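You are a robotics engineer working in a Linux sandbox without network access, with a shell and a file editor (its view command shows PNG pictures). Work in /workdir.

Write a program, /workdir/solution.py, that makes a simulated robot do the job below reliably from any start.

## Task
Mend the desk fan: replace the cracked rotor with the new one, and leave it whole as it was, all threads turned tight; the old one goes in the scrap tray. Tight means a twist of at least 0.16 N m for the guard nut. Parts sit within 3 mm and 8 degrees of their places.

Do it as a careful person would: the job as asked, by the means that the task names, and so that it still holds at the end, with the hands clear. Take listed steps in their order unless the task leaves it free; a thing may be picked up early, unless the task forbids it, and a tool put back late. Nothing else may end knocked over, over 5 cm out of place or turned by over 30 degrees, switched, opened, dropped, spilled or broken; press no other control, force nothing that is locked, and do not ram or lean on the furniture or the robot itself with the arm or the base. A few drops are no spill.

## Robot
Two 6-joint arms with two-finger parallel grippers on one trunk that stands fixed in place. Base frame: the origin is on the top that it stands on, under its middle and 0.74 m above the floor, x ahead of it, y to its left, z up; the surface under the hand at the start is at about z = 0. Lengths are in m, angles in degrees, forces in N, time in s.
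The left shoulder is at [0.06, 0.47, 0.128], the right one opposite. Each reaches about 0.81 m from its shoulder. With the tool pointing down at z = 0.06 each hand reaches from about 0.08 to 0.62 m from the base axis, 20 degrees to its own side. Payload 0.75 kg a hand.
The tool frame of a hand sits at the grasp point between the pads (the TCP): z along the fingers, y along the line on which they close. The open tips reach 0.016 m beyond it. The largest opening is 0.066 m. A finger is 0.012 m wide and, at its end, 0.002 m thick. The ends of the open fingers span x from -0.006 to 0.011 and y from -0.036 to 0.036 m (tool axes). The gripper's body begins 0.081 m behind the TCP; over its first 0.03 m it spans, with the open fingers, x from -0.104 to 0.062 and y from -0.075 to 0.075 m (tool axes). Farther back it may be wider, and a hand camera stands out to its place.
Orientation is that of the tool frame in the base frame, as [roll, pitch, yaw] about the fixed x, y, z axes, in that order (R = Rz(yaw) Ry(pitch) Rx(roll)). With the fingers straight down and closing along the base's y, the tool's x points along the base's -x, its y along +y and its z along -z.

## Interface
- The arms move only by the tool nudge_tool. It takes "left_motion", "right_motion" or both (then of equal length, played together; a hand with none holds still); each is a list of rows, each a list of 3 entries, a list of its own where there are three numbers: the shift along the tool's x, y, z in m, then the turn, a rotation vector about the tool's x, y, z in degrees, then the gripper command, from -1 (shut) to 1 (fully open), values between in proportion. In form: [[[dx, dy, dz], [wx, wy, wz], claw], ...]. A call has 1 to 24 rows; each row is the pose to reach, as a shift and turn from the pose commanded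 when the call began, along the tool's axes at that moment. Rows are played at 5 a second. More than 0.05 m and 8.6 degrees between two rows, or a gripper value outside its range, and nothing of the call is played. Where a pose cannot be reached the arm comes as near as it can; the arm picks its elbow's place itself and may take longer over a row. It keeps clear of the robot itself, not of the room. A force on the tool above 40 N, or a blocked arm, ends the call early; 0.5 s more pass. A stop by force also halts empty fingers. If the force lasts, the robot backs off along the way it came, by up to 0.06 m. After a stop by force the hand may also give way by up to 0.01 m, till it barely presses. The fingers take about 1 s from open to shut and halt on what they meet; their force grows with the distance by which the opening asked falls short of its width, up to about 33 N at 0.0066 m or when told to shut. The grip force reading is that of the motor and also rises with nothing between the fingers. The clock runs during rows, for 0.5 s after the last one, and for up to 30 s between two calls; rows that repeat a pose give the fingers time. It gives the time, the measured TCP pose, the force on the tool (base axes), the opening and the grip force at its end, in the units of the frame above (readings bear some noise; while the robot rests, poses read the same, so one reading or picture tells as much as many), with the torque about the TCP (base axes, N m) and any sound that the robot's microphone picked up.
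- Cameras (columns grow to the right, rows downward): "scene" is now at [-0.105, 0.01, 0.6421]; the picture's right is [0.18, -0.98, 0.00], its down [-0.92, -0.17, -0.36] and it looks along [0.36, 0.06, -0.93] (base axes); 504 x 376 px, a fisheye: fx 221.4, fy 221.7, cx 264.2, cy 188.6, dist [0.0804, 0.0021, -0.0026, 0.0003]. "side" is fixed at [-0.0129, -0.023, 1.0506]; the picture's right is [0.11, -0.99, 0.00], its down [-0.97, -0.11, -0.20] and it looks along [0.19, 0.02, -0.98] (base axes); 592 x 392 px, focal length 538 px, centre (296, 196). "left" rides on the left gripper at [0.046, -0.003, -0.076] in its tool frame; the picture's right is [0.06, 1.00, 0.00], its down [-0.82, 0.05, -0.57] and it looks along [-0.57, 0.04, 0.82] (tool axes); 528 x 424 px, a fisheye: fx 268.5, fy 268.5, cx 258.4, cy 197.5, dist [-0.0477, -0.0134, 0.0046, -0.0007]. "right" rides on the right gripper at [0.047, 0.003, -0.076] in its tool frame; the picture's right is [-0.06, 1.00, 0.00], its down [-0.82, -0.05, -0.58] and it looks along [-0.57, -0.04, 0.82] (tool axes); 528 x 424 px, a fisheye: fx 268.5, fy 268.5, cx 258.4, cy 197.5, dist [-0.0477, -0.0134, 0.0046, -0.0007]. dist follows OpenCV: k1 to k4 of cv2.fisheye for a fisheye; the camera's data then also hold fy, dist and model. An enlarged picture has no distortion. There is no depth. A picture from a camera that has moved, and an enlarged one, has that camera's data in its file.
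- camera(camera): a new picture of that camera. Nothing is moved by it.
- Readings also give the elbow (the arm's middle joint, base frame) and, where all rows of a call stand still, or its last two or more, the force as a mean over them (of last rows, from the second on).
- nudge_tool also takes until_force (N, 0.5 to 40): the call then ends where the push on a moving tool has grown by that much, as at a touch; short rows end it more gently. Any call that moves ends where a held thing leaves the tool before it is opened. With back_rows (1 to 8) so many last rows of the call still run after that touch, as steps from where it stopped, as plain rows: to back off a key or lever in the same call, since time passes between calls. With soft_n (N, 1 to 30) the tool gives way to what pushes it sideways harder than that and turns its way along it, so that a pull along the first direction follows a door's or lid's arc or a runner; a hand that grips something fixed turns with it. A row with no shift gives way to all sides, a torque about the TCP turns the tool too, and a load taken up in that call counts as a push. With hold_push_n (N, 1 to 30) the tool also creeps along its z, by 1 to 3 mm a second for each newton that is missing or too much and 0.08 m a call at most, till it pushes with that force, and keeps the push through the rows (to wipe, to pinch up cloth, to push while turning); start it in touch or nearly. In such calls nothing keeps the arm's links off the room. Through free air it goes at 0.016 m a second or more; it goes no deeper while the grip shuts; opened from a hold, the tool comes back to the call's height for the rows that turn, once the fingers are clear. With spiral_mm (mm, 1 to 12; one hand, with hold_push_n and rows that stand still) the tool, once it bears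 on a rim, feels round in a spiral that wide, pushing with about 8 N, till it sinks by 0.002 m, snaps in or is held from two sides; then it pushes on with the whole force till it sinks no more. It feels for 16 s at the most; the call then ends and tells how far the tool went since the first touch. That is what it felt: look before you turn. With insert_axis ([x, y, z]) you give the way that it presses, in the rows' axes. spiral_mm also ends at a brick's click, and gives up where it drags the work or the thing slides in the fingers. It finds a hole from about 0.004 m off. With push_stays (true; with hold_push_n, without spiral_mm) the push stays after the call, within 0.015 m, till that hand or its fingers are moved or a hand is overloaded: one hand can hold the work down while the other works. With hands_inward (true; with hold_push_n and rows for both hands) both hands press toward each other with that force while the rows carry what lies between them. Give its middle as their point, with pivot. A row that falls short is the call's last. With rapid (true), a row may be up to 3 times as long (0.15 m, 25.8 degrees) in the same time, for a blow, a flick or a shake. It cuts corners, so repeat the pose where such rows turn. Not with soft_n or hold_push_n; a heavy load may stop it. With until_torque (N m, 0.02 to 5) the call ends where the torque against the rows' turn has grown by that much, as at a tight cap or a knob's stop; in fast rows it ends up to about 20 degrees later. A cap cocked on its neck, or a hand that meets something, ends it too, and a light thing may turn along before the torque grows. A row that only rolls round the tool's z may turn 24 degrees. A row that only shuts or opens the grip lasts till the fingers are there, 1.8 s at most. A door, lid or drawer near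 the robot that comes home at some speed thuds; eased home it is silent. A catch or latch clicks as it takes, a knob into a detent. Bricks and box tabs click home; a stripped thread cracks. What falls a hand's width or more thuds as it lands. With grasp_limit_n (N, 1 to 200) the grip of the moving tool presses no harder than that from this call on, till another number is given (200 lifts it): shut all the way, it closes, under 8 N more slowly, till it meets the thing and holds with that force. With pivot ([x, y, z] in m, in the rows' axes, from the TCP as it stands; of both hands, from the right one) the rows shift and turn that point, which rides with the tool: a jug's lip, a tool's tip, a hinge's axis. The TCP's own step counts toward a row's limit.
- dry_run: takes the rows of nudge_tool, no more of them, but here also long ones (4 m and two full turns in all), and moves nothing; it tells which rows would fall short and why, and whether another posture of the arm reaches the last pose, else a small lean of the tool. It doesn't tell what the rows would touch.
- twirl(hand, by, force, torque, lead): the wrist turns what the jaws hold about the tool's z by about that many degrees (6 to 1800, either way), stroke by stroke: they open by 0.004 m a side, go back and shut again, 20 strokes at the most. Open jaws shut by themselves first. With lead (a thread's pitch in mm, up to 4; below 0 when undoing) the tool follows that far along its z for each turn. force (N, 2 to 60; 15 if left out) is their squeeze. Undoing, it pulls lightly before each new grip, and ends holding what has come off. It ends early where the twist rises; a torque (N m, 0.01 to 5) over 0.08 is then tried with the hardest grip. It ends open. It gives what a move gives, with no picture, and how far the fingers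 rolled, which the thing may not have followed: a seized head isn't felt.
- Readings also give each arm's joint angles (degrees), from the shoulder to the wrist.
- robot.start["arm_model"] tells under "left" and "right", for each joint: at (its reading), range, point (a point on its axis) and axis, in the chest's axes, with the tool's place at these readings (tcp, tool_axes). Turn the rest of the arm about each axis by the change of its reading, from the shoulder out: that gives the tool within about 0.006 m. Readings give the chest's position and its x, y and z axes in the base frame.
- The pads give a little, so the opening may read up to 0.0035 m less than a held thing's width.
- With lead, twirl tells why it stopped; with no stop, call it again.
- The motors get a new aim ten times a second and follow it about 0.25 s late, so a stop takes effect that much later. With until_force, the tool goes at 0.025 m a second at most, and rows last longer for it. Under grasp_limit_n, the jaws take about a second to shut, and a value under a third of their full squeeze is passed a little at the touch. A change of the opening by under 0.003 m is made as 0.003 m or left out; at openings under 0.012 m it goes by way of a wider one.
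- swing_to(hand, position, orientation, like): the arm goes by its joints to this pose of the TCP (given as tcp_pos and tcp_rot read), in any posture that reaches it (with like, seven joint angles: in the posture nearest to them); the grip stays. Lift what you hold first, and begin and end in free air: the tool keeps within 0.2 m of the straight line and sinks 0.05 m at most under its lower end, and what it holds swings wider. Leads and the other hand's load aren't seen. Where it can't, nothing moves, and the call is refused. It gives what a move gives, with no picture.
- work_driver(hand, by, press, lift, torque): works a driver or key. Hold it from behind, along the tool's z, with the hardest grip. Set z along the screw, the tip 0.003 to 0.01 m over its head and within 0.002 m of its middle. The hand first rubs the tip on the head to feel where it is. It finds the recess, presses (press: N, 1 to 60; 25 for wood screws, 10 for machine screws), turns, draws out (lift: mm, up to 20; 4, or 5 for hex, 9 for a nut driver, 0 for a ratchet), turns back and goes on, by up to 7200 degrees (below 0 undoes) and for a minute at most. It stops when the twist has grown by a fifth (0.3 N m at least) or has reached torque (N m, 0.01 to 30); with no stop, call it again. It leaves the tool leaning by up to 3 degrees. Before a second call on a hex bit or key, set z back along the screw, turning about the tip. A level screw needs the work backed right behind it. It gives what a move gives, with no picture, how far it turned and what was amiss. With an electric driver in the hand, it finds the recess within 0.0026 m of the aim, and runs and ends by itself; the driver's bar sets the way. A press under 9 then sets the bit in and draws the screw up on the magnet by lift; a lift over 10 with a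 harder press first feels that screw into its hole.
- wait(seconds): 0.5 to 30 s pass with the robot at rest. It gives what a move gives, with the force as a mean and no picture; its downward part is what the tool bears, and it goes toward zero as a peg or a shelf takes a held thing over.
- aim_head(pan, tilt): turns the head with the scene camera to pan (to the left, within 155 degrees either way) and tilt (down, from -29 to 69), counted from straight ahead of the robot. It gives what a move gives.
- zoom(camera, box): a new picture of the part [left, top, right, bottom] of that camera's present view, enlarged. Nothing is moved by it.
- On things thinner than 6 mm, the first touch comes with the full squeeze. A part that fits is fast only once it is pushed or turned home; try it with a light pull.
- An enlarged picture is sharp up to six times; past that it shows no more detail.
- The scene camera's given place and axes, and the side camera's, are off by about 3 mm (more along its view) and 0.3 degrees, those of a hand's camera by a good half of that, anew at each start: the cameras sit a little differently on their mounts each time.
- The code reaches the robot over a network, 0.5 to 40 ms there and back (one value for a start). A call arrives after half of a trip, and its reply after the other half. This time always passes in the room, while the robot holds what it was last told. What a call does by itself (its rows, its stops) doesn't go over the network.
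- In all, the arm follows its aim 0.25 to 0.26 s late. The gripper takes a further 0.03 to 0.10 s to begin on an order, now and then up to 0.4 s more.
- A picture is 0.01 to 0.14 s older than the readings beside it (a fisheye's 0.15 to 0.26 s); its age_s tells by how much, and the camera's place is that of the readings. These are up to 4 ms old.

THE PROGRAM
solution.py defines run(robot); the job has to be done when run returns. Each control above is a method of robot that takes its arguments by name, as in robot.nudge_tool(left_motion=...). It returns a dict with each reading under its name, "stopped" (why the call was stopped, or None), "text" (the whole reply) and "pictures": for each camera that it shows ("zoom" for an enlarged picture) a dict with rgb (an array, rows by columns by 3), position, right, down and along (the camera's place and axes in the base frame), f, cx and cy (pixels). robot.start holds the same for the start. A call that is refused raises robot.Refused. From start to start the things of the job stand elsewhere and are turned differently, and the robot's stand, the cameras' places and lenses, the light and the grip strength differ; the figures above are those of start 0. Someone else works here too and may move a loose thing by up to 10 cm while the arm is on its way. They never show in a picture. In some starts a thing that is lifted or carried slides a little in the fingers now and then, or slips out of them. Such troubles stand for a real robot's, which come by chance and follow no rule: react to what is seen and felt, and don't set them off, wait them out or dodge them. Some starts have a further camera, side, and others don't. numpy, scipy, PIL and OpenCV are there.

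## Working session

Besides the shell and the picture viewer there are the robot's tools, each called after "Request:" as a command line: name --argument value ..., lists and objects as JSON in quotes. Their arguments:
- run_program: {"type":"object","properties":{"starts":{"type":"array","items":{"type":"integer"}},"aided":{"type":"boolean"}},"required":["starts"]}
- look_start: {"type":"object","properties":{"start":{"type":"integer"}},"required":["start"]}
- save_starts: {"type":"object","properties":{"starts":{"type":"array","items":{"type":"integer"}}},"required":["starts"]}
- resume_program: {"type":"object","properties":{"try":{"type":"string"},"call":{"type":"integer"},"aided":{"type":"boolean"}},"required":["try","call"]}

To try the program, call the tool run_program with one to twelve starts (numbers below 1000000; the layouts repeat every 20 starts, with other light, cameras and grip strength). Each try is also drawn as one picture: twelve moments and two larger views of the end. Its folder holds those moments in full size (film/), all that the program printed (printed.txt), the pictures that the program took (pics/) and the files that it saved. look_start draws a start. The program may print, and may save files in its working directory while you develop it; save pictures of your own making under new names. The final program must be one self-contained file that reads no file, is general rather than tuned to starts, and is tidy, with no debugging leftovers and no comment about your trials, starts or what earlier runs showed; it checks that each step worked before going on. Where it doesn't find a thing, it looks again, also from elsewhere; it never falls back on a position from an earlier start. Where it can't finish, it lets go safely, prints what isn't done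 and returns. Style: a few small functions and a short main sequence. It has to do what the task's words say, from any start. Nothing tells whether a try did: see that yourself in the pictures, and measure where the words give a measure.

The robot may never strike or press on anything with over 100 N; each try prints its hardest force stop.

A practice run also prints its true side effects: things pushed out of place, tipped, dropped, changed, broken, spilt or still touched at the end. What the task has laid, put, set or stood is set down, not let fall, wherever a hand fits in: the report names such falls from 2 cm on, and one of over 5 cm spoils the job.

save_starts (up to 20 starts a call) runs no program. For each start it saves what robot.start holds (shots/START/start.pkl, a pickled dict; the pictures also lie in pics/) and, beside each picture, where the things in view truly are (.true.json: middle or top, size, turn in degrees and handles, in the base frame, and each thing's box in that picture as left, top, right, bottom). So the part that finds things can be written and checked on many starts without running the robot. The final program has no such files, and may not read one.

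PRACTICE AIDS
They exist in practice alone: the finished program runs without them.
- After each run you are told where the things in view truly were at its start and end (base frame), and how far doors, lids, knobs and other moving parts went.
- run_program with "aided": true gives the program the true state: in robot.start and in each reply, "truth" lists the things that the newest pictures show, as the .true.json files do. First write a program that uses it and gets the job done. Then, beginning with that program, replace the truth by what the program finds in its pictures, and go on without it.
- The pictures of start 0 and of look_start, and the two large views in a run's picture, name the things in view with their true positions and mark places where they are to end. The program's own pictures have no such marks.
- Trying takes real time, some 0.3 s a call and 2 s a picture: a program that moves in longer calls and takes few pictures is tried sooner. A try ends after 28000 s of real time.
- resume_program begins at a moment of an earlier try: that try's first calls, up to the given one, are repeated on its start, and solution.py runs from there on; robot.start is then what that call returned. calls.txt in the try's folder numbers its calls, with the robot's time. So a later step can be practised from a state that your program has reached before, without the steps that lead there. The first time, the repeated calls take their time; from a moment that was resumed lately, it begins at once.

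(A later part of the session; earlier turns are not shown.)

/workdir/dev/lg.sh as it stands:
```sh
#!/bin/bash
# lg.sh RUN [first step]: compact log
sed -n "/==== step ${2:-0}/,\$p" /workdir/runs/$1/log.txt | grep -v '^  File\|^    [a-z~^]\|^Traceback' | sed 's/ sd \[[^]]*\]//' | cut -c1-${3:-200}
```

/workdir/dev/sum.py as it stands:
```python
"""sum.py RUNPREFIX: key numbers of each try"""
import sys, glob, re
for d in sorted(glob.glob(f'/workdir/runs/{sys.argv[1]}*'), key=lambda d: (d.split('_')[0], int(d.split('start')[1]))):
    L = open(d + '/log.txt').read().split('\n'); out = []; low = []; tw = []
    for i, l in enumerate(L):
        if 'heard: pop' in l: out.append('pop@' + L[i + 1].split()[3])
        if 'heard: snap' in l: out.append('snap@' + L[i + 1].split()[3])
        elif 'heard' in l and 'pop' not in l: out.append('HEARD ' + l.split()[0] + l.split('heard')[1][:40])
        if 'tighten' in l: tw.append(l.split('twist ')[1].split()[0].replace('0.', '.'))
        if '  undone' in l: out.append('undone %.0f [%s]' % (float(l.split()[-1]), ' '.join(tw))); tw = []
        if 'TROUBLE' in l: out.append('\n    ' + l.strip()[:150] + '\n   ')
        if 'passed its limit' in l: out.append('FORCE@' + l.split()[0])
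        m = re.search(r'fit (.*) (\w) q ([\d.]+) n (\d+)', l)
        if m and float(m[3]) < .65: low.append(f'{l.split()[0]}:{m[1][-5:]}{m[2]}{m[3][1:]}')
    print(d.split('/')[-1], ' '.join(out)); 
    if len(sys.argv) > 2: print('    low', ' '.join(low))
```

```bash
cd /workdir && cp -r src bak/src050; python3 dev/sum.py 050 | cut -c1-200; dev/lg.sh 050_start10 2 220 | head -60
```

```text
050_start5 pop@14 snap@9 undone -12 [.11 .33] undone 4 [.24 .36]
050_start10 
    318  476 TROUBLE taking the guard off the guard is not to be seen
    
    374  528 TROUBLE taking the guard off the guard is not to be seen
    
    430  578 TROUBLE taking the guard off the guard is not to be seen
    
    486  630 TROUBLE taking the guard off the guard is not to be seen
    
    542  684 TROUBLE taking the guard off the guard is not to be seen
   
050_start14 pop@17 snap@12 
    453  656 TROUBLE fitting the guard the guard stands on its studs
    undone 2 [.18 .28] undone -10 [.24 .41]
050_start15 pop@14 snap@3 undone 7 [.16 .37] undone 2 [.15 .39]
050_start16 
    113  185 TROUBLE taking the right nut off the nut is still on its thread
    pop@17 snap@9 undone -4 [.03 .34] 
    622  916 TROUBLE doing up the left nut the nut is not where it was
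    undone -92 [.06 .29]
050_start17 pop@23 snap@9 FORCE@488 
    488  684 TROUBLE doing up the right nut stopped in row 13 (right hand): the force on the tool passed its limit at 40 N (the readings are from after th
    FORCE@488 undone -339 [.12 .34] 
    644  920 TROUBLE doing up the left nut the nut does not go on
    undone 4 [.33]
 228  367 ==== step 2 taking the guard off
 233  370   fit fan S q 0.85 n 246 d [2.4 3.8 -1.8 0.1 0.4 0.6] at [333.2 69.0 97.2] y-83 t0.5 TRUE [332.0 69.0 53.0] y-83.0 t0
 235  372   free ahead 0.270
 235  372   spot [84.0 172.0 0.0] margin 0.010
 239  380   fit guard l q 0.87 n 174 d [-4.7 -9.3 -1.8 -0.2 0.3 -3.0] at [328.6 59.7 97.2] y-86 t0.4 TRUE [332.0 69.0 104.0] y-83.0 t0
 239  380   tilt left [2.6 -2.6 0.0]
 241  386   settle 2 [0.9 -0.8 1.4 -0.2 -0.2 -0.1] bias [0.2 -1.4 3.2 -0.5 -0.3 -0.1]
 242  386   fit guard l q 0.92 n 163 d [0.3 -0.5 0.6 -0.2 -0.1 -0.4] at [329.3 59.4 97.7] y-86 t0.2 TRUE [332.0 69.0 104.0] y-83.0 t0
 247  396   settle 5 [-0.6 -0.6 -0.1 0.2 0.2 0.1] bias [0.2 -1.8 4.3 -0.3 -0.2 0.1]
 251  400   fit guard l q 0.86 n 125 d [-0.6 0.7 0.2 0.1 -0.1 -0.1] at [328.4 59.6 123.6] y-87 t2.9 TRUE [331.0 69.0 129.0] y-83.0 t3
 254  408   fit guard l q 0.91 n 125 d [0.0 -0.1 0.0 0.1 -0.0 -0.1] at [84.9 175.6 49.6] y-176 t0.3 TRUE [91.0 189.0 55.0] y-171.0 t0
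 255  410   settle 1 [-1.8 -0.7 -3.9 0.2 0.1 -0.5] bias [-1.1 -2.2 1.6 -0.2 -0.1 -0.2]
 256  411     sink [3.1] [85.5 170.7 48.5] [-1.3  7.5  6.9]
 257  412     sink [2.8] [85.1 170.9 45.7] [-1.3  6.2 10.2]
 258  413     sink [3.2] [85.0 171.5 42.5] [-1.3  6.5  8.2]
 259  414     sink [2.9] [85.0 171.0 39.6] [-1.3  2.1 15.3]
 260  415     sink [2.0] [85.1 170.0 37.6] [-2.2  1.4 22. ]
 261  416     sink [0.2] [84.9 168.6 37.4] [-3.  -3.4 34.2]
 261  416   down [0.9 -0.3 13.7 1.2 -0.4 0.9] [-3.  -3.4 34.2]
 267  421     true [('k fan', [0.332, 0.069, 0.053], -83.0, 0), ('guard', [0.096, 0.186, 0.024], -170.0, 9)]
 272  430   fit guard S q 0.23 n 246 d [11.7 13.1 11.0 1.2 -0.5 4.6] at [95.7 185.1 15.0] y-171 t1.3 TRUE [96.0 186.0 24.0] y-170.0 t9
 273  430   fit guard S q 0.32 n 246 d [-3.8 -0.5 7.4 0.7 0.3 -73.3] at [104.2 192.5 11.4] y-163 t0.8 TRUE [96.0 186.0 24.0] y-170.0 t9
 274  430   fit guard S q 0.08 n 246 d [-13.9 6.7 -0.2 0.0 0.0 85.1] at [-22.9 1.7 3.8] y-5 t0.0 TRUE [96.0 186.0 24.0] y-170.0 t9
 275  430   fit guard S q 0.12 n 246 d [12.4 -17.8 3.0 1.5 -0.4 -43.3] at [90.4 445.2 7.0] y-133 t1.5 TRUE [96.0 186.0 24.0] y-170.0 t9
 276  430   fit guard S q 0.03 n 246 d [21.1 -4.5 0.1 0.0 0.0 -49.8] at [-188.9 -204.5 4.1] y-140 t0.0 TRUE [96.0 186.0 24.0] y-170.0 t9
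 277  430   fit guard S q 0.20 n 246 d [-18.2 -15.3 -1.9 -0.3 0.2 6.0] at [566.8 90.7 2.1] y-84 t0.3 TRUE [96.0 186.0 24.0] y-170.0 t9
 278  430   fit guard S q 0.11 n 246 d [12.4 5.7 2.4 -0.9 -0.3 46.6] at [84.4 -440.3 6.4] y-43 t0.9 TRUE [96.0 186.0 24.0] y-170.0 t9
 281  435   fit guard S q 0.25 n 246 d [14.3 17.0 -4.0 -1.2 1.3 4.8] at [98.3 189.0 0.0] y-171 t1.8 TRUE [96.0 186.0 24.0] y-170.0 t9
 282  435   fit guard S q 0.39 n 246 d [-7.6 -0.3 8.1 2.3 0.5 -78.2] at [106.4 192.7 12.1] y-168 t2.2 TRUE [96.0 186.0 24.0] y-170.0 t9
 283  435   fit guard S q 0.09 n 246 d [-15.8 2.3 0.1 0.0 0.0 -18.0] at [-18.8 6.3 4.1] y-108 t0.0 TRUE [96.0 186.0 24.0] y-170.0 t9
 284  435   fit guard S q 0.16 n 246 d [-5.9 -19.3 -0.5 -0.0 0.1 -81.1] at [54.1 446.7 3.5] y-171 t0.1 TRUE [96.0 186.0 24.0] y-170.0 t9
 285  435   fit guard S q 0.04 n 246 d [-4.0 -15.0 0.3 -0.0 -0.0 -90.2] at [-214.0 -230.0 4.3] y180 t0.0 TRUE [96.0 186.0 24.0] y-170.0 t9
 286  435   fit guard S q 0.11 n 246 d [12.0 8.8 2.2 -1.0 -0.4 42.6] at [87.0 -440.2 6.2] y-47 t1.1 TRUE [96.0 186.0 24.0] y-170.0 t9
 289  439   fit guard S q 0.39 n 246 d [13.3 14.9 15.2 1.3 -1.7 6.3] at [97.3 186.9 19.2] y-169 t2.2 TRUE [96.0 186.0 24.0] y-170.0 t9
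 290  439   fit guard S q 0.35 n 246 d [-3.6 -1.1 9.3 0.8 0.5 -73.5] at [101.4 188.9 13.3] y-164 t0.8 TRUE [96.0 186.0 24.0] y-170.0 t9
 291  439   fit guard S q 0.08 n 246 d [5.7 -16.3 0.3 0.1 0.0 24.0] at [-12.3 -36.3 4.3] y-66 t0.1 TRUE [96.0 186.0 24.0] y-170.0 t9
 292  439   fit guard S q 0.11 n 246 d [16.1 -17.0 2.5 1.0 -0.5 -47.2] at [88.1 443.0 6.5] y-137 t1.1 TRUE [96.0 186.0 24.0] y-170.0 t9
 293  439   fit guard S q 0.03 n 246 d [-5.5 -7.1 0.1 0.0 0.0 -84.5] at [-215.5 116.9 4.1] y-174 t0.0 TRUE [96.0 186.0 24.0] y-170.0 t9
 294  439   fit guard S q 0.11 n 246 d [-4.7 6.6 -0.1 0.0 0.1 80.0] at [43.3 -442.4 3.9] y-10 t0.1 TRUE [96.0 186.0 24.0] y-170.0 t9
 297  445   fit guard l q 0.10 n 234 d [6.4 18.8 -1.2 0.2 -0.2 42.7] at [522.4 217.8 2.8] y-47 t0.3 TRUE [96.0 186.0 24.0] y-170.0 t9
 300  449   fit guard l q 0.13 n 237 d [14.7 -6.1 -2.9 0.6 0.3 -35.7] at [356.7 36.9 1.1] y-126 t0.6 TRUE [96.0 186.0 24.0] y-170.0 t9
 301  449   fit guard l q 0.20 n 246 d [19.6 -9.7 -0.1 -0.5 -0.5 89.9] at [559.6 195.3 3.9] y-0 t0.6 TRUE [96.0 186.0 24.0] y-170.0 t9
 304  452   fit guard l q 0.39 n 246 d [-16.1 15.8 -4.3 -0.5 -0.3 -33.7] at [631.9 31.8 -0.3] y-124 t0.5 TRUE [96.0 186.0 24.0] y-170.0 t9
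 305  452   fit guard l q 0.07 n 231 d [-10.4 6.9 -0.4 -0.1 -0.2 76.7] at [19.6 -457.1 3.6] y-13 t0.2 TRUE [96.0 186.0 24.0] y-170.0 t9
 312  465   fit guard r q 0.36 n 210 d [-0.8 28.9 -9.6 -1.5 -3.3 8.3] at [83.2 200.9 -5.6] y-167 t3.6 TRUE [96.0 186.0 24.0] y-170.0 t9
 315  468   fit guard r q 0.09 n 244 d [5.4 -5.3 -0.9 -0.5 -0.1 -36.3] at [80.4 469.7 3.1] y-126 t0.5 TRUE [96.0 186.0 24.0] y-170.0 t9
 316  468   fit guard r q 0.23 n 246 d [-6.0 20.8 -0.9 -0.8 0.3 -75.0] at [564.0 9.8 3.1] y-165 t0.8 TRUE [96.0 186.0 24.0] y-170.0 t9
 318  476 TROUBLE taking the guard off the guard is not to be seen
 325  480   fit fan S q 0.99 n 201 d [1.5 0.5 -4.0 0.2 0.0 -0.1] at [334.7 69.5 95.0] y-83 t0.2 TRUE [332.0 69.0 53.0] y-83.0 t0
 328  483   fit guard S q 0.22 n 246 d [10.8 14.2 5.5 0.5 -0.3 4.6] at [94.8 186.2 9.5] y-171 t0.6 TRUE [96.0 186.0 24.0] y-170.0 t9
 329  483   fit guard S q 0.32 n 246 d [-3.3 0.1 6.1 0.6 0.0 -63.3] at [104.7 193.1 10.1] y-153 t0.6 TRUE [96.0 186.0 24.0] y-170.0 t9
 330  483   fit guard S q 0.06 n 246 d [12.2 -18.3 0.1 -0.0 0.0 24.0] at [3.2 -26.3 4.1] y-66 t0.0 TRUE [96.0 186.0 24.0] y-170.0 t9
 331  483   fit guard S q 0.11 n 246 d [12.7 -17.5 2.6 1.5 -0.4 -43.2] at [90.7 445.5 6.6] y-133 t1.5 TRUE [96.0 186.0 24.0] y-170.0 t9
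 332  483   fit guard S q 0.05 n 246 d [-4.1 5.1 0.1 -0.0 -0.0 -90.6] at [-214.1 138.1 4.1] y179 t0.0 TRUE [96.0 186.0 24.0] y-170.0 t9
 333  483   fit guard S q 0.04 n 246 d [21.2 -16.0 0.2 0.0 0.0 -47.8] at [-188.8 -213.0 4.2] y-138 t0.0 TRUE [96.0 186.0 24.0] y-170.0 t9
 334  483   fit guard S q 0.11 n 246 d [12.4 5.8 2.5 -0.9 -0.4 46.5] at [84.4 -440.2 6.5] y-43 t1.0 TRUE [96.0 186.0 24.0] y-170.0 t9
 337  488   fit guard S q 0.25 n 246 d [14.3 17.2 -4.2 -1.3 1.2 4.8] at [98.3 189.2 -0.2] y-171 t1.8 TRUE [96.0 186.0 24.0] y-170.0 t9
 338  488   fit guard S q 0.32 n 246 d [-5.8 1.7 5.4 1.2 0.1 -73.0] at [108.2 194.7 9.4] y-163 t1.1 TRUE [96.0 186.0 24.0] y-170.0 t9
 339  488   fit guard S q 0.08 n 246 d [-12.8 2.6 -0.2 0.0 0.0 -18.0] at [-18.8 6.6 3.8] y-108 t0.0 TRUE [96.0 186.0 24.0] y-170.0 t9
 340  488   fit guard S q 0.16 n 246 d [-3.0 -19.4 -0.6 -0.0 0.1 -81.2] at [54.0 446.6 3.4] y-171 t0.1 TRUE [96.0 186.0 24.0] y-170.0 t9
```

View /workdir/runs/050_start10/film.png

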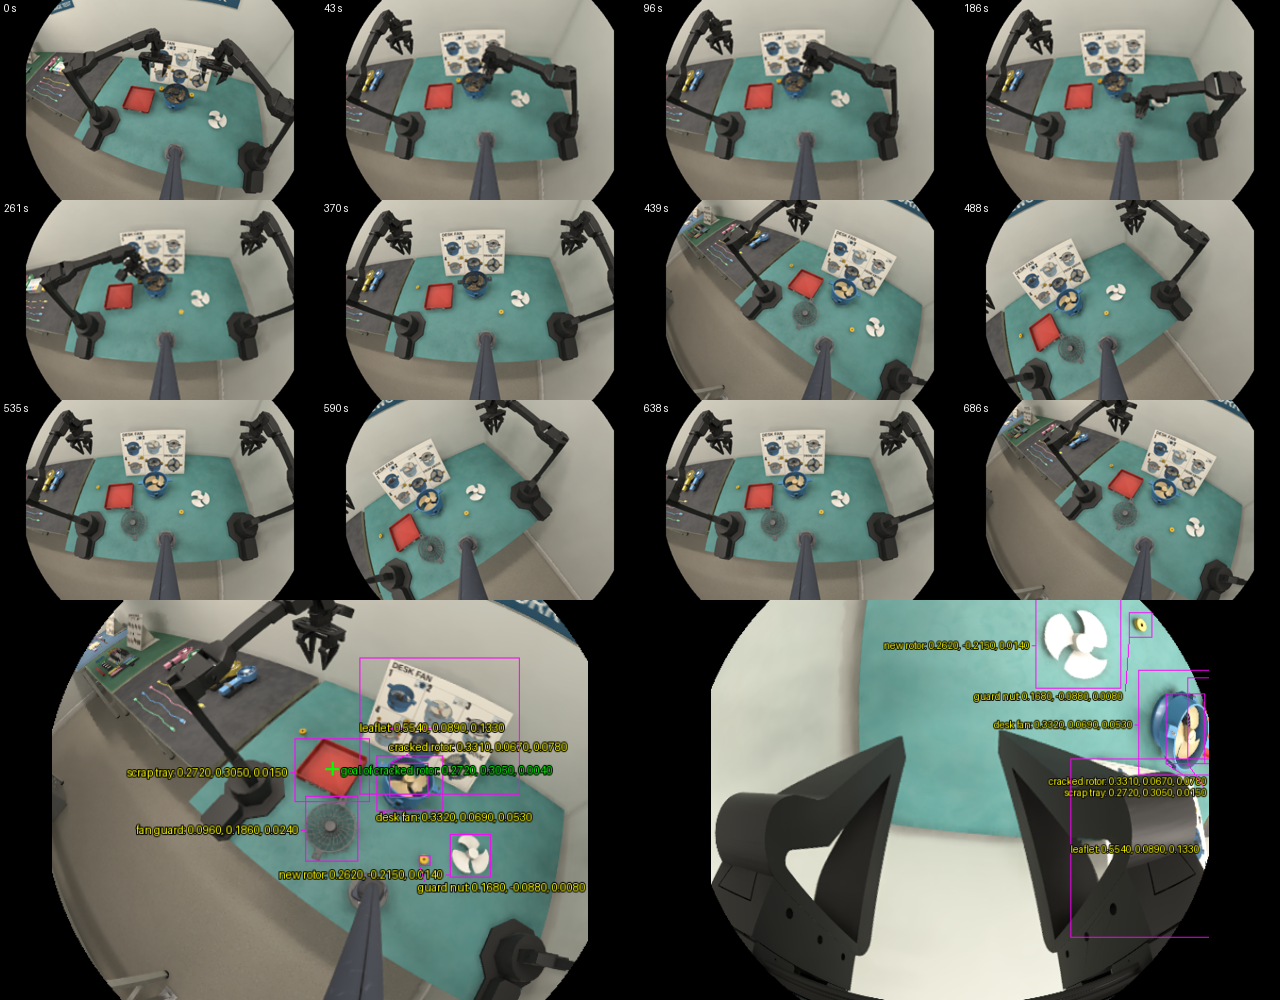

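```bash
cd /workdir && dev/lg.sh 050_start16 0 200 | awk '$1>95 && $1<175' | grep -v settle; echo; dev/lg.sh 050_start16 7 200 | awk '$1<650' | grep -v "sink"
```

```text
  99  163   stroke -333 j7 -166.1 twist -0.03 [377.9 -46.6 128.1] 0.0243 [ -9.4 -12.8  -8.8]
 104  170   fit nut r q 0.91 n 43 d [1.0 1.0 0.4 -0.0 -0.0 -0.0] at [380.6 -46.7 104.5] y67 t0.0 TRUE [379.0 -46.0 112.0] y116.0 t0
 108  179   stroke -333 j7 -166.4 twist -0.03 [380.6 -46.8 128.7] 0.0243 [-1.8 -2.7 -2.1]
 111  181   fit fan r q 0.54 n 102 d [0.4 0.4 -0.6 0.5 0.4 6.1] at [381.0 -46.4 99.3] y-64 t0.7 TRUE [341.0 35.0 53.0] y-65.0 t0
 111  181   fit fan r q 0.57 n 95 d [2.0 -0.4 0.2 4.3 -2.4 6.4] at [382.9 -49.2 128.6] y-64 t8.8 TRUE [341.0 35.0 53.0] y-65.0 t0
 111  181   behind standing 0.54 hanging 0.57
 112  181     true [('k fan', [0.341, 0.035, 0.053], -65.0, 0), ('d nut', [0.38, -0.046, 0.143], 87.0, 3)]
 113  185 TROUBLE taking the right nut off the nut is still on its thread
 130  206   fit fan S q 0.90 n 320 d [8.2 -8.1 3.9 0.3 -0.1 5.4] at [341.2 39.5 102.9] y-65 t0.3 TRUE [341.0 35.0 53.0] y-65.0 t0
 132  209   free ahead 0.519
 132  209   spot [135.0 136.0 0.0] margin 0.012
 132  209   spot [162.0 -101.0 0.0] margin 0.011
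 135  216   fit fan r q 0.83 n 235 d [0.6 -5.4 -0.4 -0.1 0.3 0.9] at [379.7 -47.6 98.6] y-64 t0.3 TRUE [341.0 35.0 53.0] y-65.0 t0
 135  216   tilt right [-0.8 0.4 0.0]
 137  219   fit fan r q 0.82 n 152 d [-0.3 0.3 0.6 0.1 -0.4 -0.0] at [379.8 -47.1 99.3] y-64 t0.4 TRUE [341.0 35.0 53.0] y-65.0 t0
 143  225   fit nut r q 1.00 n 46 d [-0.1 1.0 2.5 0.0 -0.0 -0.0] at [379.6 -47.7 105.3] y-142 t0.0 TRUE [379.0 -46.0 113.0] y79.0 t0
 147  232   stroke -180 j7 -164.7 twist -0.03 [381.4 -46.8 129.6] 0.0242 [-5.1 -7.5 -4.4]
 150  234   fit fan r q 0.60 n 120 d [-0.3 -1.6 -0.1 -0.2 0.2 0.3] at [381.1 -48.4 99.2] y-64 t0.2 TRUE [341.0 35.0 53.0] y-65.0 t0
 150  234   fit fan r q 0.50 n 113 d [0.8 -1.6 1.5 2.1 -0.8 0.4] at [382.0 -49.7 131.1] y-64 t10.3 TRUE [341.0 35.0 53.0] y-65.0 t0
 150  234   behind standing 0.60 hanging 0.50
 151  234     true [('k fan', [0.341, 0.035, 0.053], -65.0, 0), ('d nut', [0.38, -0.046, 0.147], -101.0, 3)]
 154  243   fit nut r q 1.00 n 25 d [0.1 -0.4 1.7 0.0 -0.0 -0.0] at [162.1 -102.2 47.3] y75 t0.4 TRUE [161.0 -101.0 55.0] y115.0 t0
 156  246     sink [5.3] [163.0 -101.6 43.4] [ 0.1 -3.2  2.3]
 157  247     sink [3.6] [162.7 -102.7 39.8] [ 0.2 -3.6  3.7]
 158  248     sink [4.8] [161.8 -103.9 35.0] [ 0.9 -5.7  1.8]
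 159  249     sink [3.3] [161.8 -103.2 31.7] [-0.6 -0.7  5.3]
 160  250     sink [3.0] [161.9 -103.1 28.7] [1.2 2.1 6. ]
 161  250     sink [4.0] [162.1 -103.0 24.7] [0.4 1.3 5.4]
 162  251     sink [3.2] [162.1 -102.7 21.5] [ 1.8  6.  11.7]
 163  252     sink [0.4] [162.2 -102.5 21.1] [ 1.8  2.7 18.7]
 164  253     sink [0.5] [162.2 -101.4 20.6] [ 1.   0.6 23.2]
 164  253   down [0.3 -1.3 -0.2 -1.2 -0.1 -0.2] [ 1.   0.6 23.2]
 171  260     true [('k fan', [0.341, 0.035, 0.053], -65.0, 0), ('d nut', [0.161, -0.102, 0.008], 116.0, 0)]

 606  892 ==== step 7 doing up the left nut
 612  900   fit fan S q 0.91 n 281 d [4.1 -8.3 4.2 0.3 -0.1 -3.3] at [350.2 31.4 103.2] y-72 t0.3 TRUE [350.0 28.0 53.0] y-72.0 t0
 615  902   fit nut S q 0.92 n 48 d [-1.0 8.0 2.9 -0.0 0.0 -0.0] at [-1.0 204.0 2.9] y-102 t0.0 TRUE [0.0 199.0 8.0] y-114.0 t0
 619  912   fit nut l q 1.00 n 48 d [4.8 -5.1 0.4 -0.0 -0.0 -0.0] at [3.8 198.9 0.4] y167 t0.0 TRUE [0.0 199.0 8.0] y-114.0 t0
 621  916   settle 2 [-0.5 0.3 -1.7 0.2 0.1 0.1] bias [0.1 0.0 -0.3 0.1 -0.1 0.1]
 622  916   fit nut l q 0.00 n 48 d [0.0 0.0 0.0 0.0 0.0 0.0] at [3.8 198.9 0.4] y167 t0.0 TRUE [50.0 203.0 8.0] y-116.0 t0
 622  916 TROUBLE doing up the left nut the nut is not where it was
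 635  932   fit fan S q 0.90 n 281 d [0.7 0.3 3.6 0.3 -0.1 0.0] at [350.8 31.7 102.6] y-72 t0.3 TRUE [350.0 28.0 53.0] y-72.0 t0
 638  935   fit nut S q 0.00 n 48 d [0.0 0.0 0.0 0.0 0.0 0.0] at [0.0 196.0 0.0] y-102 t0.0 TRUE [50.0 203.0 8.0] y-116.0 t0
 639  935   fit nut S q 0.98 n 48 d [-0.6 -2.8 2.3 -0.0 0.0 -0.0] at [50.4 208.2 2.3] y-90 t0.0 TRUE [50.0 203.0 8.0] y-116.0 t0
 643  943   fit nut l q 0.94 n 48 d [4.1 -4.4 1.3 -0.0 0.0 -0.0] at [54.5 203.8 1.3] y178 t0.0 TRUE [50.0 203.0 8.0] y-116.0 t0
 644  946   settle 1 [0.2 -0.3 -0.2 0.0 0.0 -0.1] bias [0.3 -0.2 -0.5 0.1 -0.0 0.1]
 645  946   fit nut l q 1.00 n 48 d [-0.8 0.4 0.5 0.0 0.0 -0.0] at [53.7 204.2 1.8] y178 t0.0 TRUE [50.0 203.0 8.0] y-116.0 t0
 646  948   settle 1 [-0.4 0.4 -0.7 0.1 0.0 -0.0] bias [-0.0 0.1 -1.0 0.2 -0.0 0.0]
```

```bash
cd /workdir && dev/lg.sh 050_start17 6 220 | awk '$1<690' | grep -v "sink\|fit nut\|settle" | cut -c1-200;  dev/lg.sh 050_start14 5 220 | awk '$1<455' | tail -16
```

```text
 438  617 ==== step 6 doing up the right nut
 445  626   fit fan S q 0.91 n 246 d [-0.2 0.4 -3.7 0.0 0.4 -0.2] at [330.8 -38.4 95.3] y-82 t0.4 TRUE [330.0 -35.0 53.0] y-82.0 t0
 462  650   fit fan r q 0.78 n 139 d [-0.0 6.4 -2.5 0.4 -0.4 2.3] at [342.9 -121.1 96.5] y-80 t0.6 TRUE [330.0 -35.0 53.0] y-82.0 t0
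 462  650   tilt right [-1.6 -0.9 0.0]
 465  655   fit fan r q 0.76 n 92 d [0.6 0.7 1.7 0.1 -0.1 0.2] at [342.9 -121.0 98.2] y-80 t0.1 TRUE [330.0 -35.0 53.0] y-82.0 t0
 467  657   fit fan r q 0.74 n 73 d [-0.3 0.1 0.2 -0.1 0.1 0.1] at [342.6 -120.8 98.4] y-80 t0.0 TRUE [330.0 -35.0 53.0] y-82.0 t0
 470  662   fit fan r q 0.79 n 67 d [1.1 2.2 0.1 0.0 -0.0 -0.5] at [343.7 -118.7 98.5] y-80 t0.1 TRUE [330.0 -35.0 53.0] y-82.0 t0
 477  671   fit fan r q 0.74 n 53 d [0.9 0.9 0.1 0.1 0.0 0.4] at [344.6 -117.8 98.6] y-80 t0.1 TRUE [330.0 -35.0 53.0] y-82.0 t0
 477  671   misfit [-0.8 1.4 -1.2] [-6.4 -8.4  7.7]
 478  671     true [('k fan', [0.33, -0.035, 0.053], -82.0, 0), ('d nut', [0.342, -0.124, 0.113], 81.0, 6)]
 480  674   fit fan r q 0.80 n 66 d [0.2 -0.0 -0.1 0.0 -0.0 -0.0] at [344.8 -117.8 98.5] y-80 t0.1 TRUE [330.0 -35.0 53.0] y-82.0 t0
 485  680   fit fan r q 0.72 n 54 d [-0.0 -0.1 0.1 0.0 -0.0 0.1] at [344.7 -117.9 98.6] y-80 t0.2 TRUE [330.0 -35.0 53.0] y-82.0 t0
 485  680   misfit [0.1 -1.0 -0.5] [-2.  -1.   8.1]
 486  680     true [('k fan', [0.33, -0.035, 0.053], -82.0, 0), ('d nut', [0.344, -0.122, 0.113], 82.0, 5)]
 488  684   !! nudge_tool ['stopped in row 13 (right hand): the force on the tool passed its limit at 40 N (the readings are from after the stop); the commanded pose is now the measured one']
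 488  684 TROUBLE doing up the right nut stopped in row 13 (right hand): the force on the tool passed its limit at 40 N (the readings are from after the stop); the commanded pose is now the measured o
 504  702   fit fan S q 0.82 n 282 d [-0.1 1.0 -3.2 0.0 0.5 1.1] at [330.7 -37.4 95.8] y-81 t0.5 TRUE [331.0 -35.0 53.0] y-81.0 t0
 507  710   fit fan r q 0.79 n 178 d [-0.2 5.0 -1.1 -0.3 0.2 2.0] at [344.4 -121.3 97.9] y-79 t0.3 TRUE [331.0 -35.0 53.0] y-81.0 t0
 507  710   tilt right [-1.6 -0.5 0.0]
 509  713   fit fan r q 0.74 n 133 d [-0.3 0.5 1.7 0.1 0.2 0.0] at [344.3 -120.4 99.6] y-79 t0.2 TRUE [331.0 -35.0 53.0] y-81.0 t0
 519  732   stroke 280 j7 139.8 twist 0.07 [346.1 -119.0 124.9] 0.0246 [-1.3 -3.5  0.8]
 529  751   stroke 280 j7 140.0 twist 0.05 [347.9 -118.0 126.4] 0.0241 [-1.6 -1.4  3.8]
 537  766   stroke 280 j7 139.5 twist 0.06 [348.5 -119.0 123.9] 0.0248 [0.9 0.8 5.1]
 545  781   stroke 280 j7 140.1 twist 0.04 [349.1 -118.6 123.1] 0.0248 [-4.5 -6.3 -0.1]
 553  796   stroke 280 j7 140.3 twist 0.03 [350.3 -118.3 123.8] 0.0241 [ 0.  -2.   3.5]
 562  814   stroke 280 j7 139.7 twist 0.08 [351.5 -117.8 122.2] 0.0243 [-4.5 -3.8  0.1]
 571  831   stroke 280 j7 139.6 twist -0.01 [353.0 -118.4 121.8] 0.0248 [-1.9 -2.4  2.1]
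 579  845   !! nudge_tool ['stopped in row 21 (right hand): the torque grew by the amount asked; the commanded pose is now the measured one']
 579  845   stroke 280 j7 91.2 twist -0.33 [354.1 -118.9 119.6] 0.0241 [5.5 6.4 4.7]
 580  846   tighten 91.0 twist 0.12 0.0241
 581  846   tighten 92.0 twist 0.34 0.0241
 581  846   undone -338.8999999999999
 587  852     true [('k fan', [0.336, -0.036, 0.053], -78.0, 0), ('d nut', [0.355, -0.124, 0.106], -57.0, 0)]
 587  852 ==== step 7 doing up the left nut
 594  862   fit fan S q 0.83 n 281 d [5.5 -0.9 -3.2 0.0 0.5 3.2] at [336.2 -38.3 95.8] y-78 t0.5 TRUE [336.0 -36.0 53.0] y-78.0 t0
 610  885   fit fan l q 0.88 n 175 d [-2.4 -1.3 -6.1 -1.5 0.4 -2.7] at [315.0 48.4 92.9] y-81 t1.5 TRUE [336.0 -36.0 53.0] y-78.0 t0
 610  885   tilt left [0.6 -1.5 0.0]
 612  888   fit fan l q 0.72 n 112 d [0.1 -0.6 1.8 0.3 -0.1 -0.0] at [315.7 50.2 94.7] y-81 t0.3 TRUE [336.0 -36.0 53.0] y-78.0 t0
 614  890   fit fan l q 0.73 n 73 d [0.2 0.1 0.6 0.2 -0.0 -0.0] at [315.9 50.3 95.2] y-81 t0.5 TRUE [336.0 -36.0 53.0] y-78.0 t0
 617  894   fit fan l q 0.93 n 86 d [-0.1 0.9 0.1 0.0 -0.0 0.3] at [315.8 51.2 95.3] y-80 t0.5 TRUE [336.0 -36.0 53.0] y-78.0 t0
 621  898   fit fan l q 0.93 n 80 d [-0.0 -0.2 -0.1 0.0 -0.0 -0.0] at [315.8 51.0 95.3] y-80 t0.5 TRUE [336.0 -36.0 53.0] y-78.0 t0
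 621  898   misfit [0.2 1.9 1.4] [-5.6  8.6  5.1]
 622  898     true [('k fan', [0.336, -0.036, 0.053], -78.0, 0), ('d nut', [0.317, 0.055, 0.113], 69.0, 1)]
 624  900   fit fan l q 0.94 n 86 d [0.1 0.4 -0.1 0.0 -0.0 -0.0] at [315.9 51.4 95.1] y-80 t0.5 TRUE [336.0 -36.0 53.0] y-78.0 t0
 629  907   fit fan l q 0.92 n 79 d [0.1 -0.5 0.3 -0.0 -0.0 0.0] at [316.0 50.9 95.4] y-80 t0.5 TRUE [336.0 -36.0 53.0] y-78.0 t0
 629  907   misfit [0.3 1.8 1.3] [-7.  10.7  4.9]
 630  907     true [('k fan', [0.336, -0.036, 0.053], -78.0, 0), ('d nut', [0.317, 0.055, 0.113], 68.0, 1)]
 632  909   fit fan l q 0.93 n 82 d [-0.3 0.1 0.1 0.0 -0.0 -0.0] at [315.7 51.0 95.4] y-80 t0.5 TRUE [336.0 -36.0 53.0] y-78.0 t0
 636  913   fit fan l q 0.93 n 82 d [-0.2 -0.0 0.1 -0.0 -0.0 0.0] at [315.5 51.0 95.5] y-80 t0.5 TRUE [336.0 -36.0 53.0] y-78.0 t0
 636  913   misfit [0.7 1.7 1.3] [-8.  14.7 -0.1]
 637  913     true [('k fan', [0.336, -0.036, 0.053], -78.0, 0), ('d nut', [0.317, 0.055, 0.113], 68.0, 1)]
 639  916   fit fan l q 0.93 n 85 d [0.1 -0.1 -0.4 0.1 -0.0 -0.0] at [315.6 50.9 95.2] y-80 t0.5 TRUE [336.0 -36.0 53.0] y-78.0 t0
 643  920   fit fan l q 0.93 n 81 d [0.2 0.1 0.3 -0.0 -0.0 0.0] at [315.8 51.0 95.5] y-80 t0.5 TRUE [336.0 -36.0 53.0] y-78.0 t0
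 643  920   misfit [0.3 1.7 1.3] [-3.3  7.   4.6]
 644  920     true [('k fan', [0.336, -0.036, 0.053], -78.0, 0), ('d nut', [0.317, 0.055, 0.113], 68.0, 1)]
 644  920 TROUBLE doing up the left nut the nut does not go on
 653  936   free ahead 0.273
 653  936   spot [132.0 -137.0 0.0] margin 0.010
 653  936   spot [372.0 265.0 0.0] margin 0.011
 665  950   down [-2.2 0.3 -2.2 0.3 1.1 0.1] [ 0.8 -0.9 21.1]
 672  957     true [('k fan', [0.336, -0.036, 0.053], -78.0, 0), ('d nut', [0.37, 0.266, 0.008], -73.0, 0)]
 678  963   fit fan S q 0.83 n 281 d [0.3 0.0 -3.5 0.0 0.5 0.0] at [336.5 -38.3 95.5] y-78 t0.5 TRUE [336.0 -36.0 53.0] y-78.0 t0
 432  624   tilt left [0.1 -0.7 0.0]
 433  627   settle 1 [-0.7 -0.3 -1.2 0.1 0.4 0.1] bias [-0.6 -0.6 2.3 -0.2 -0.0 -0.1]
 434  627   fit guard l q 0.94 n 164 d [-0.3 0.1 0.2 0.1 0.1 -0.2] at [152.0 117.5 3.1] y-170 t0.1 TRUE [155.0 120.0 9.0] y-170.0 t0
 435  629   settle 1 [0.3 0.7 -1.2 0.1 0.0 -0.2] bias [-0.4 -0.2 1.5 -0.1 0.0 -0.2]
 439  633   fit guard l q 0.94 n 126 d [-0.1 -0.4 1.1 -0.1 0.0 0.1] at [153.0 110.1 27.9] y-170 t3.6 TRUE [155.0 114.0 32.0] y-170.0 t4
 439  633   tilt left [-0.1 -0.6 0.0]
 442  639   fit guard l q 0.91 n 132 d [-0.6 0.2 -1.5 0.1 0.4 3.5] at [360.9 35.0 137.6] y-105 t1.3 TRUE [362.0 37.0 142.0] y-105.0 t1
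 444  644   settle 2 [0.2 -0.1 0.4 0.0 0.0 0.1] bias [0.2 0.1 3.6 -0.3 -0.2 -0.2]
 445  644   fit guard l q 0.89 n 132 d [-0.1 0.0 -0.0 0.0 -0.1 0.1] at [362.4 35.9 127.5] y-109 t0.3 TRUE [363.0 38.0 132.0] y-109.0 t0
 445  644   fit fan l q 0.63 n 153 d [0.5 0.0 -0.2 -0.0 0.0 0.0] at [363.1 36.1 98.1] y-109 t0.1 TRUE [364.0 38.0 53.0] y-109.0 t0
 450  655   settle 5 [-0.6 -0.3 1.8 -0.3 -0.2 0.2] bias [0.2 -2.0 7.6 -1.0 -0.6 0.2]
 451  656     sink [0.6] [366.3 34.4 132.1] [-6.8 11.3  0.3]
 452  656     sink [0.1] [366.3 34.4 132.0] [-12.5  18.   -1.2]
 453  656   fit guard l q 0.85 n 131 d [0.3 -0.1 -1.0 -0.1 -0.0 3.8] at [364.3 35.5 109.3] y-105 t0.1 TRUE [365.0 38.0 114.0] y-105.0 t0
 453  656   rel [1.2 -0.6 11.2 -0.0 0.0 3.7] [-12.5  18.   -1.2]
 453  656 TROUBLE fitting the guard the guard stands on its studs
```

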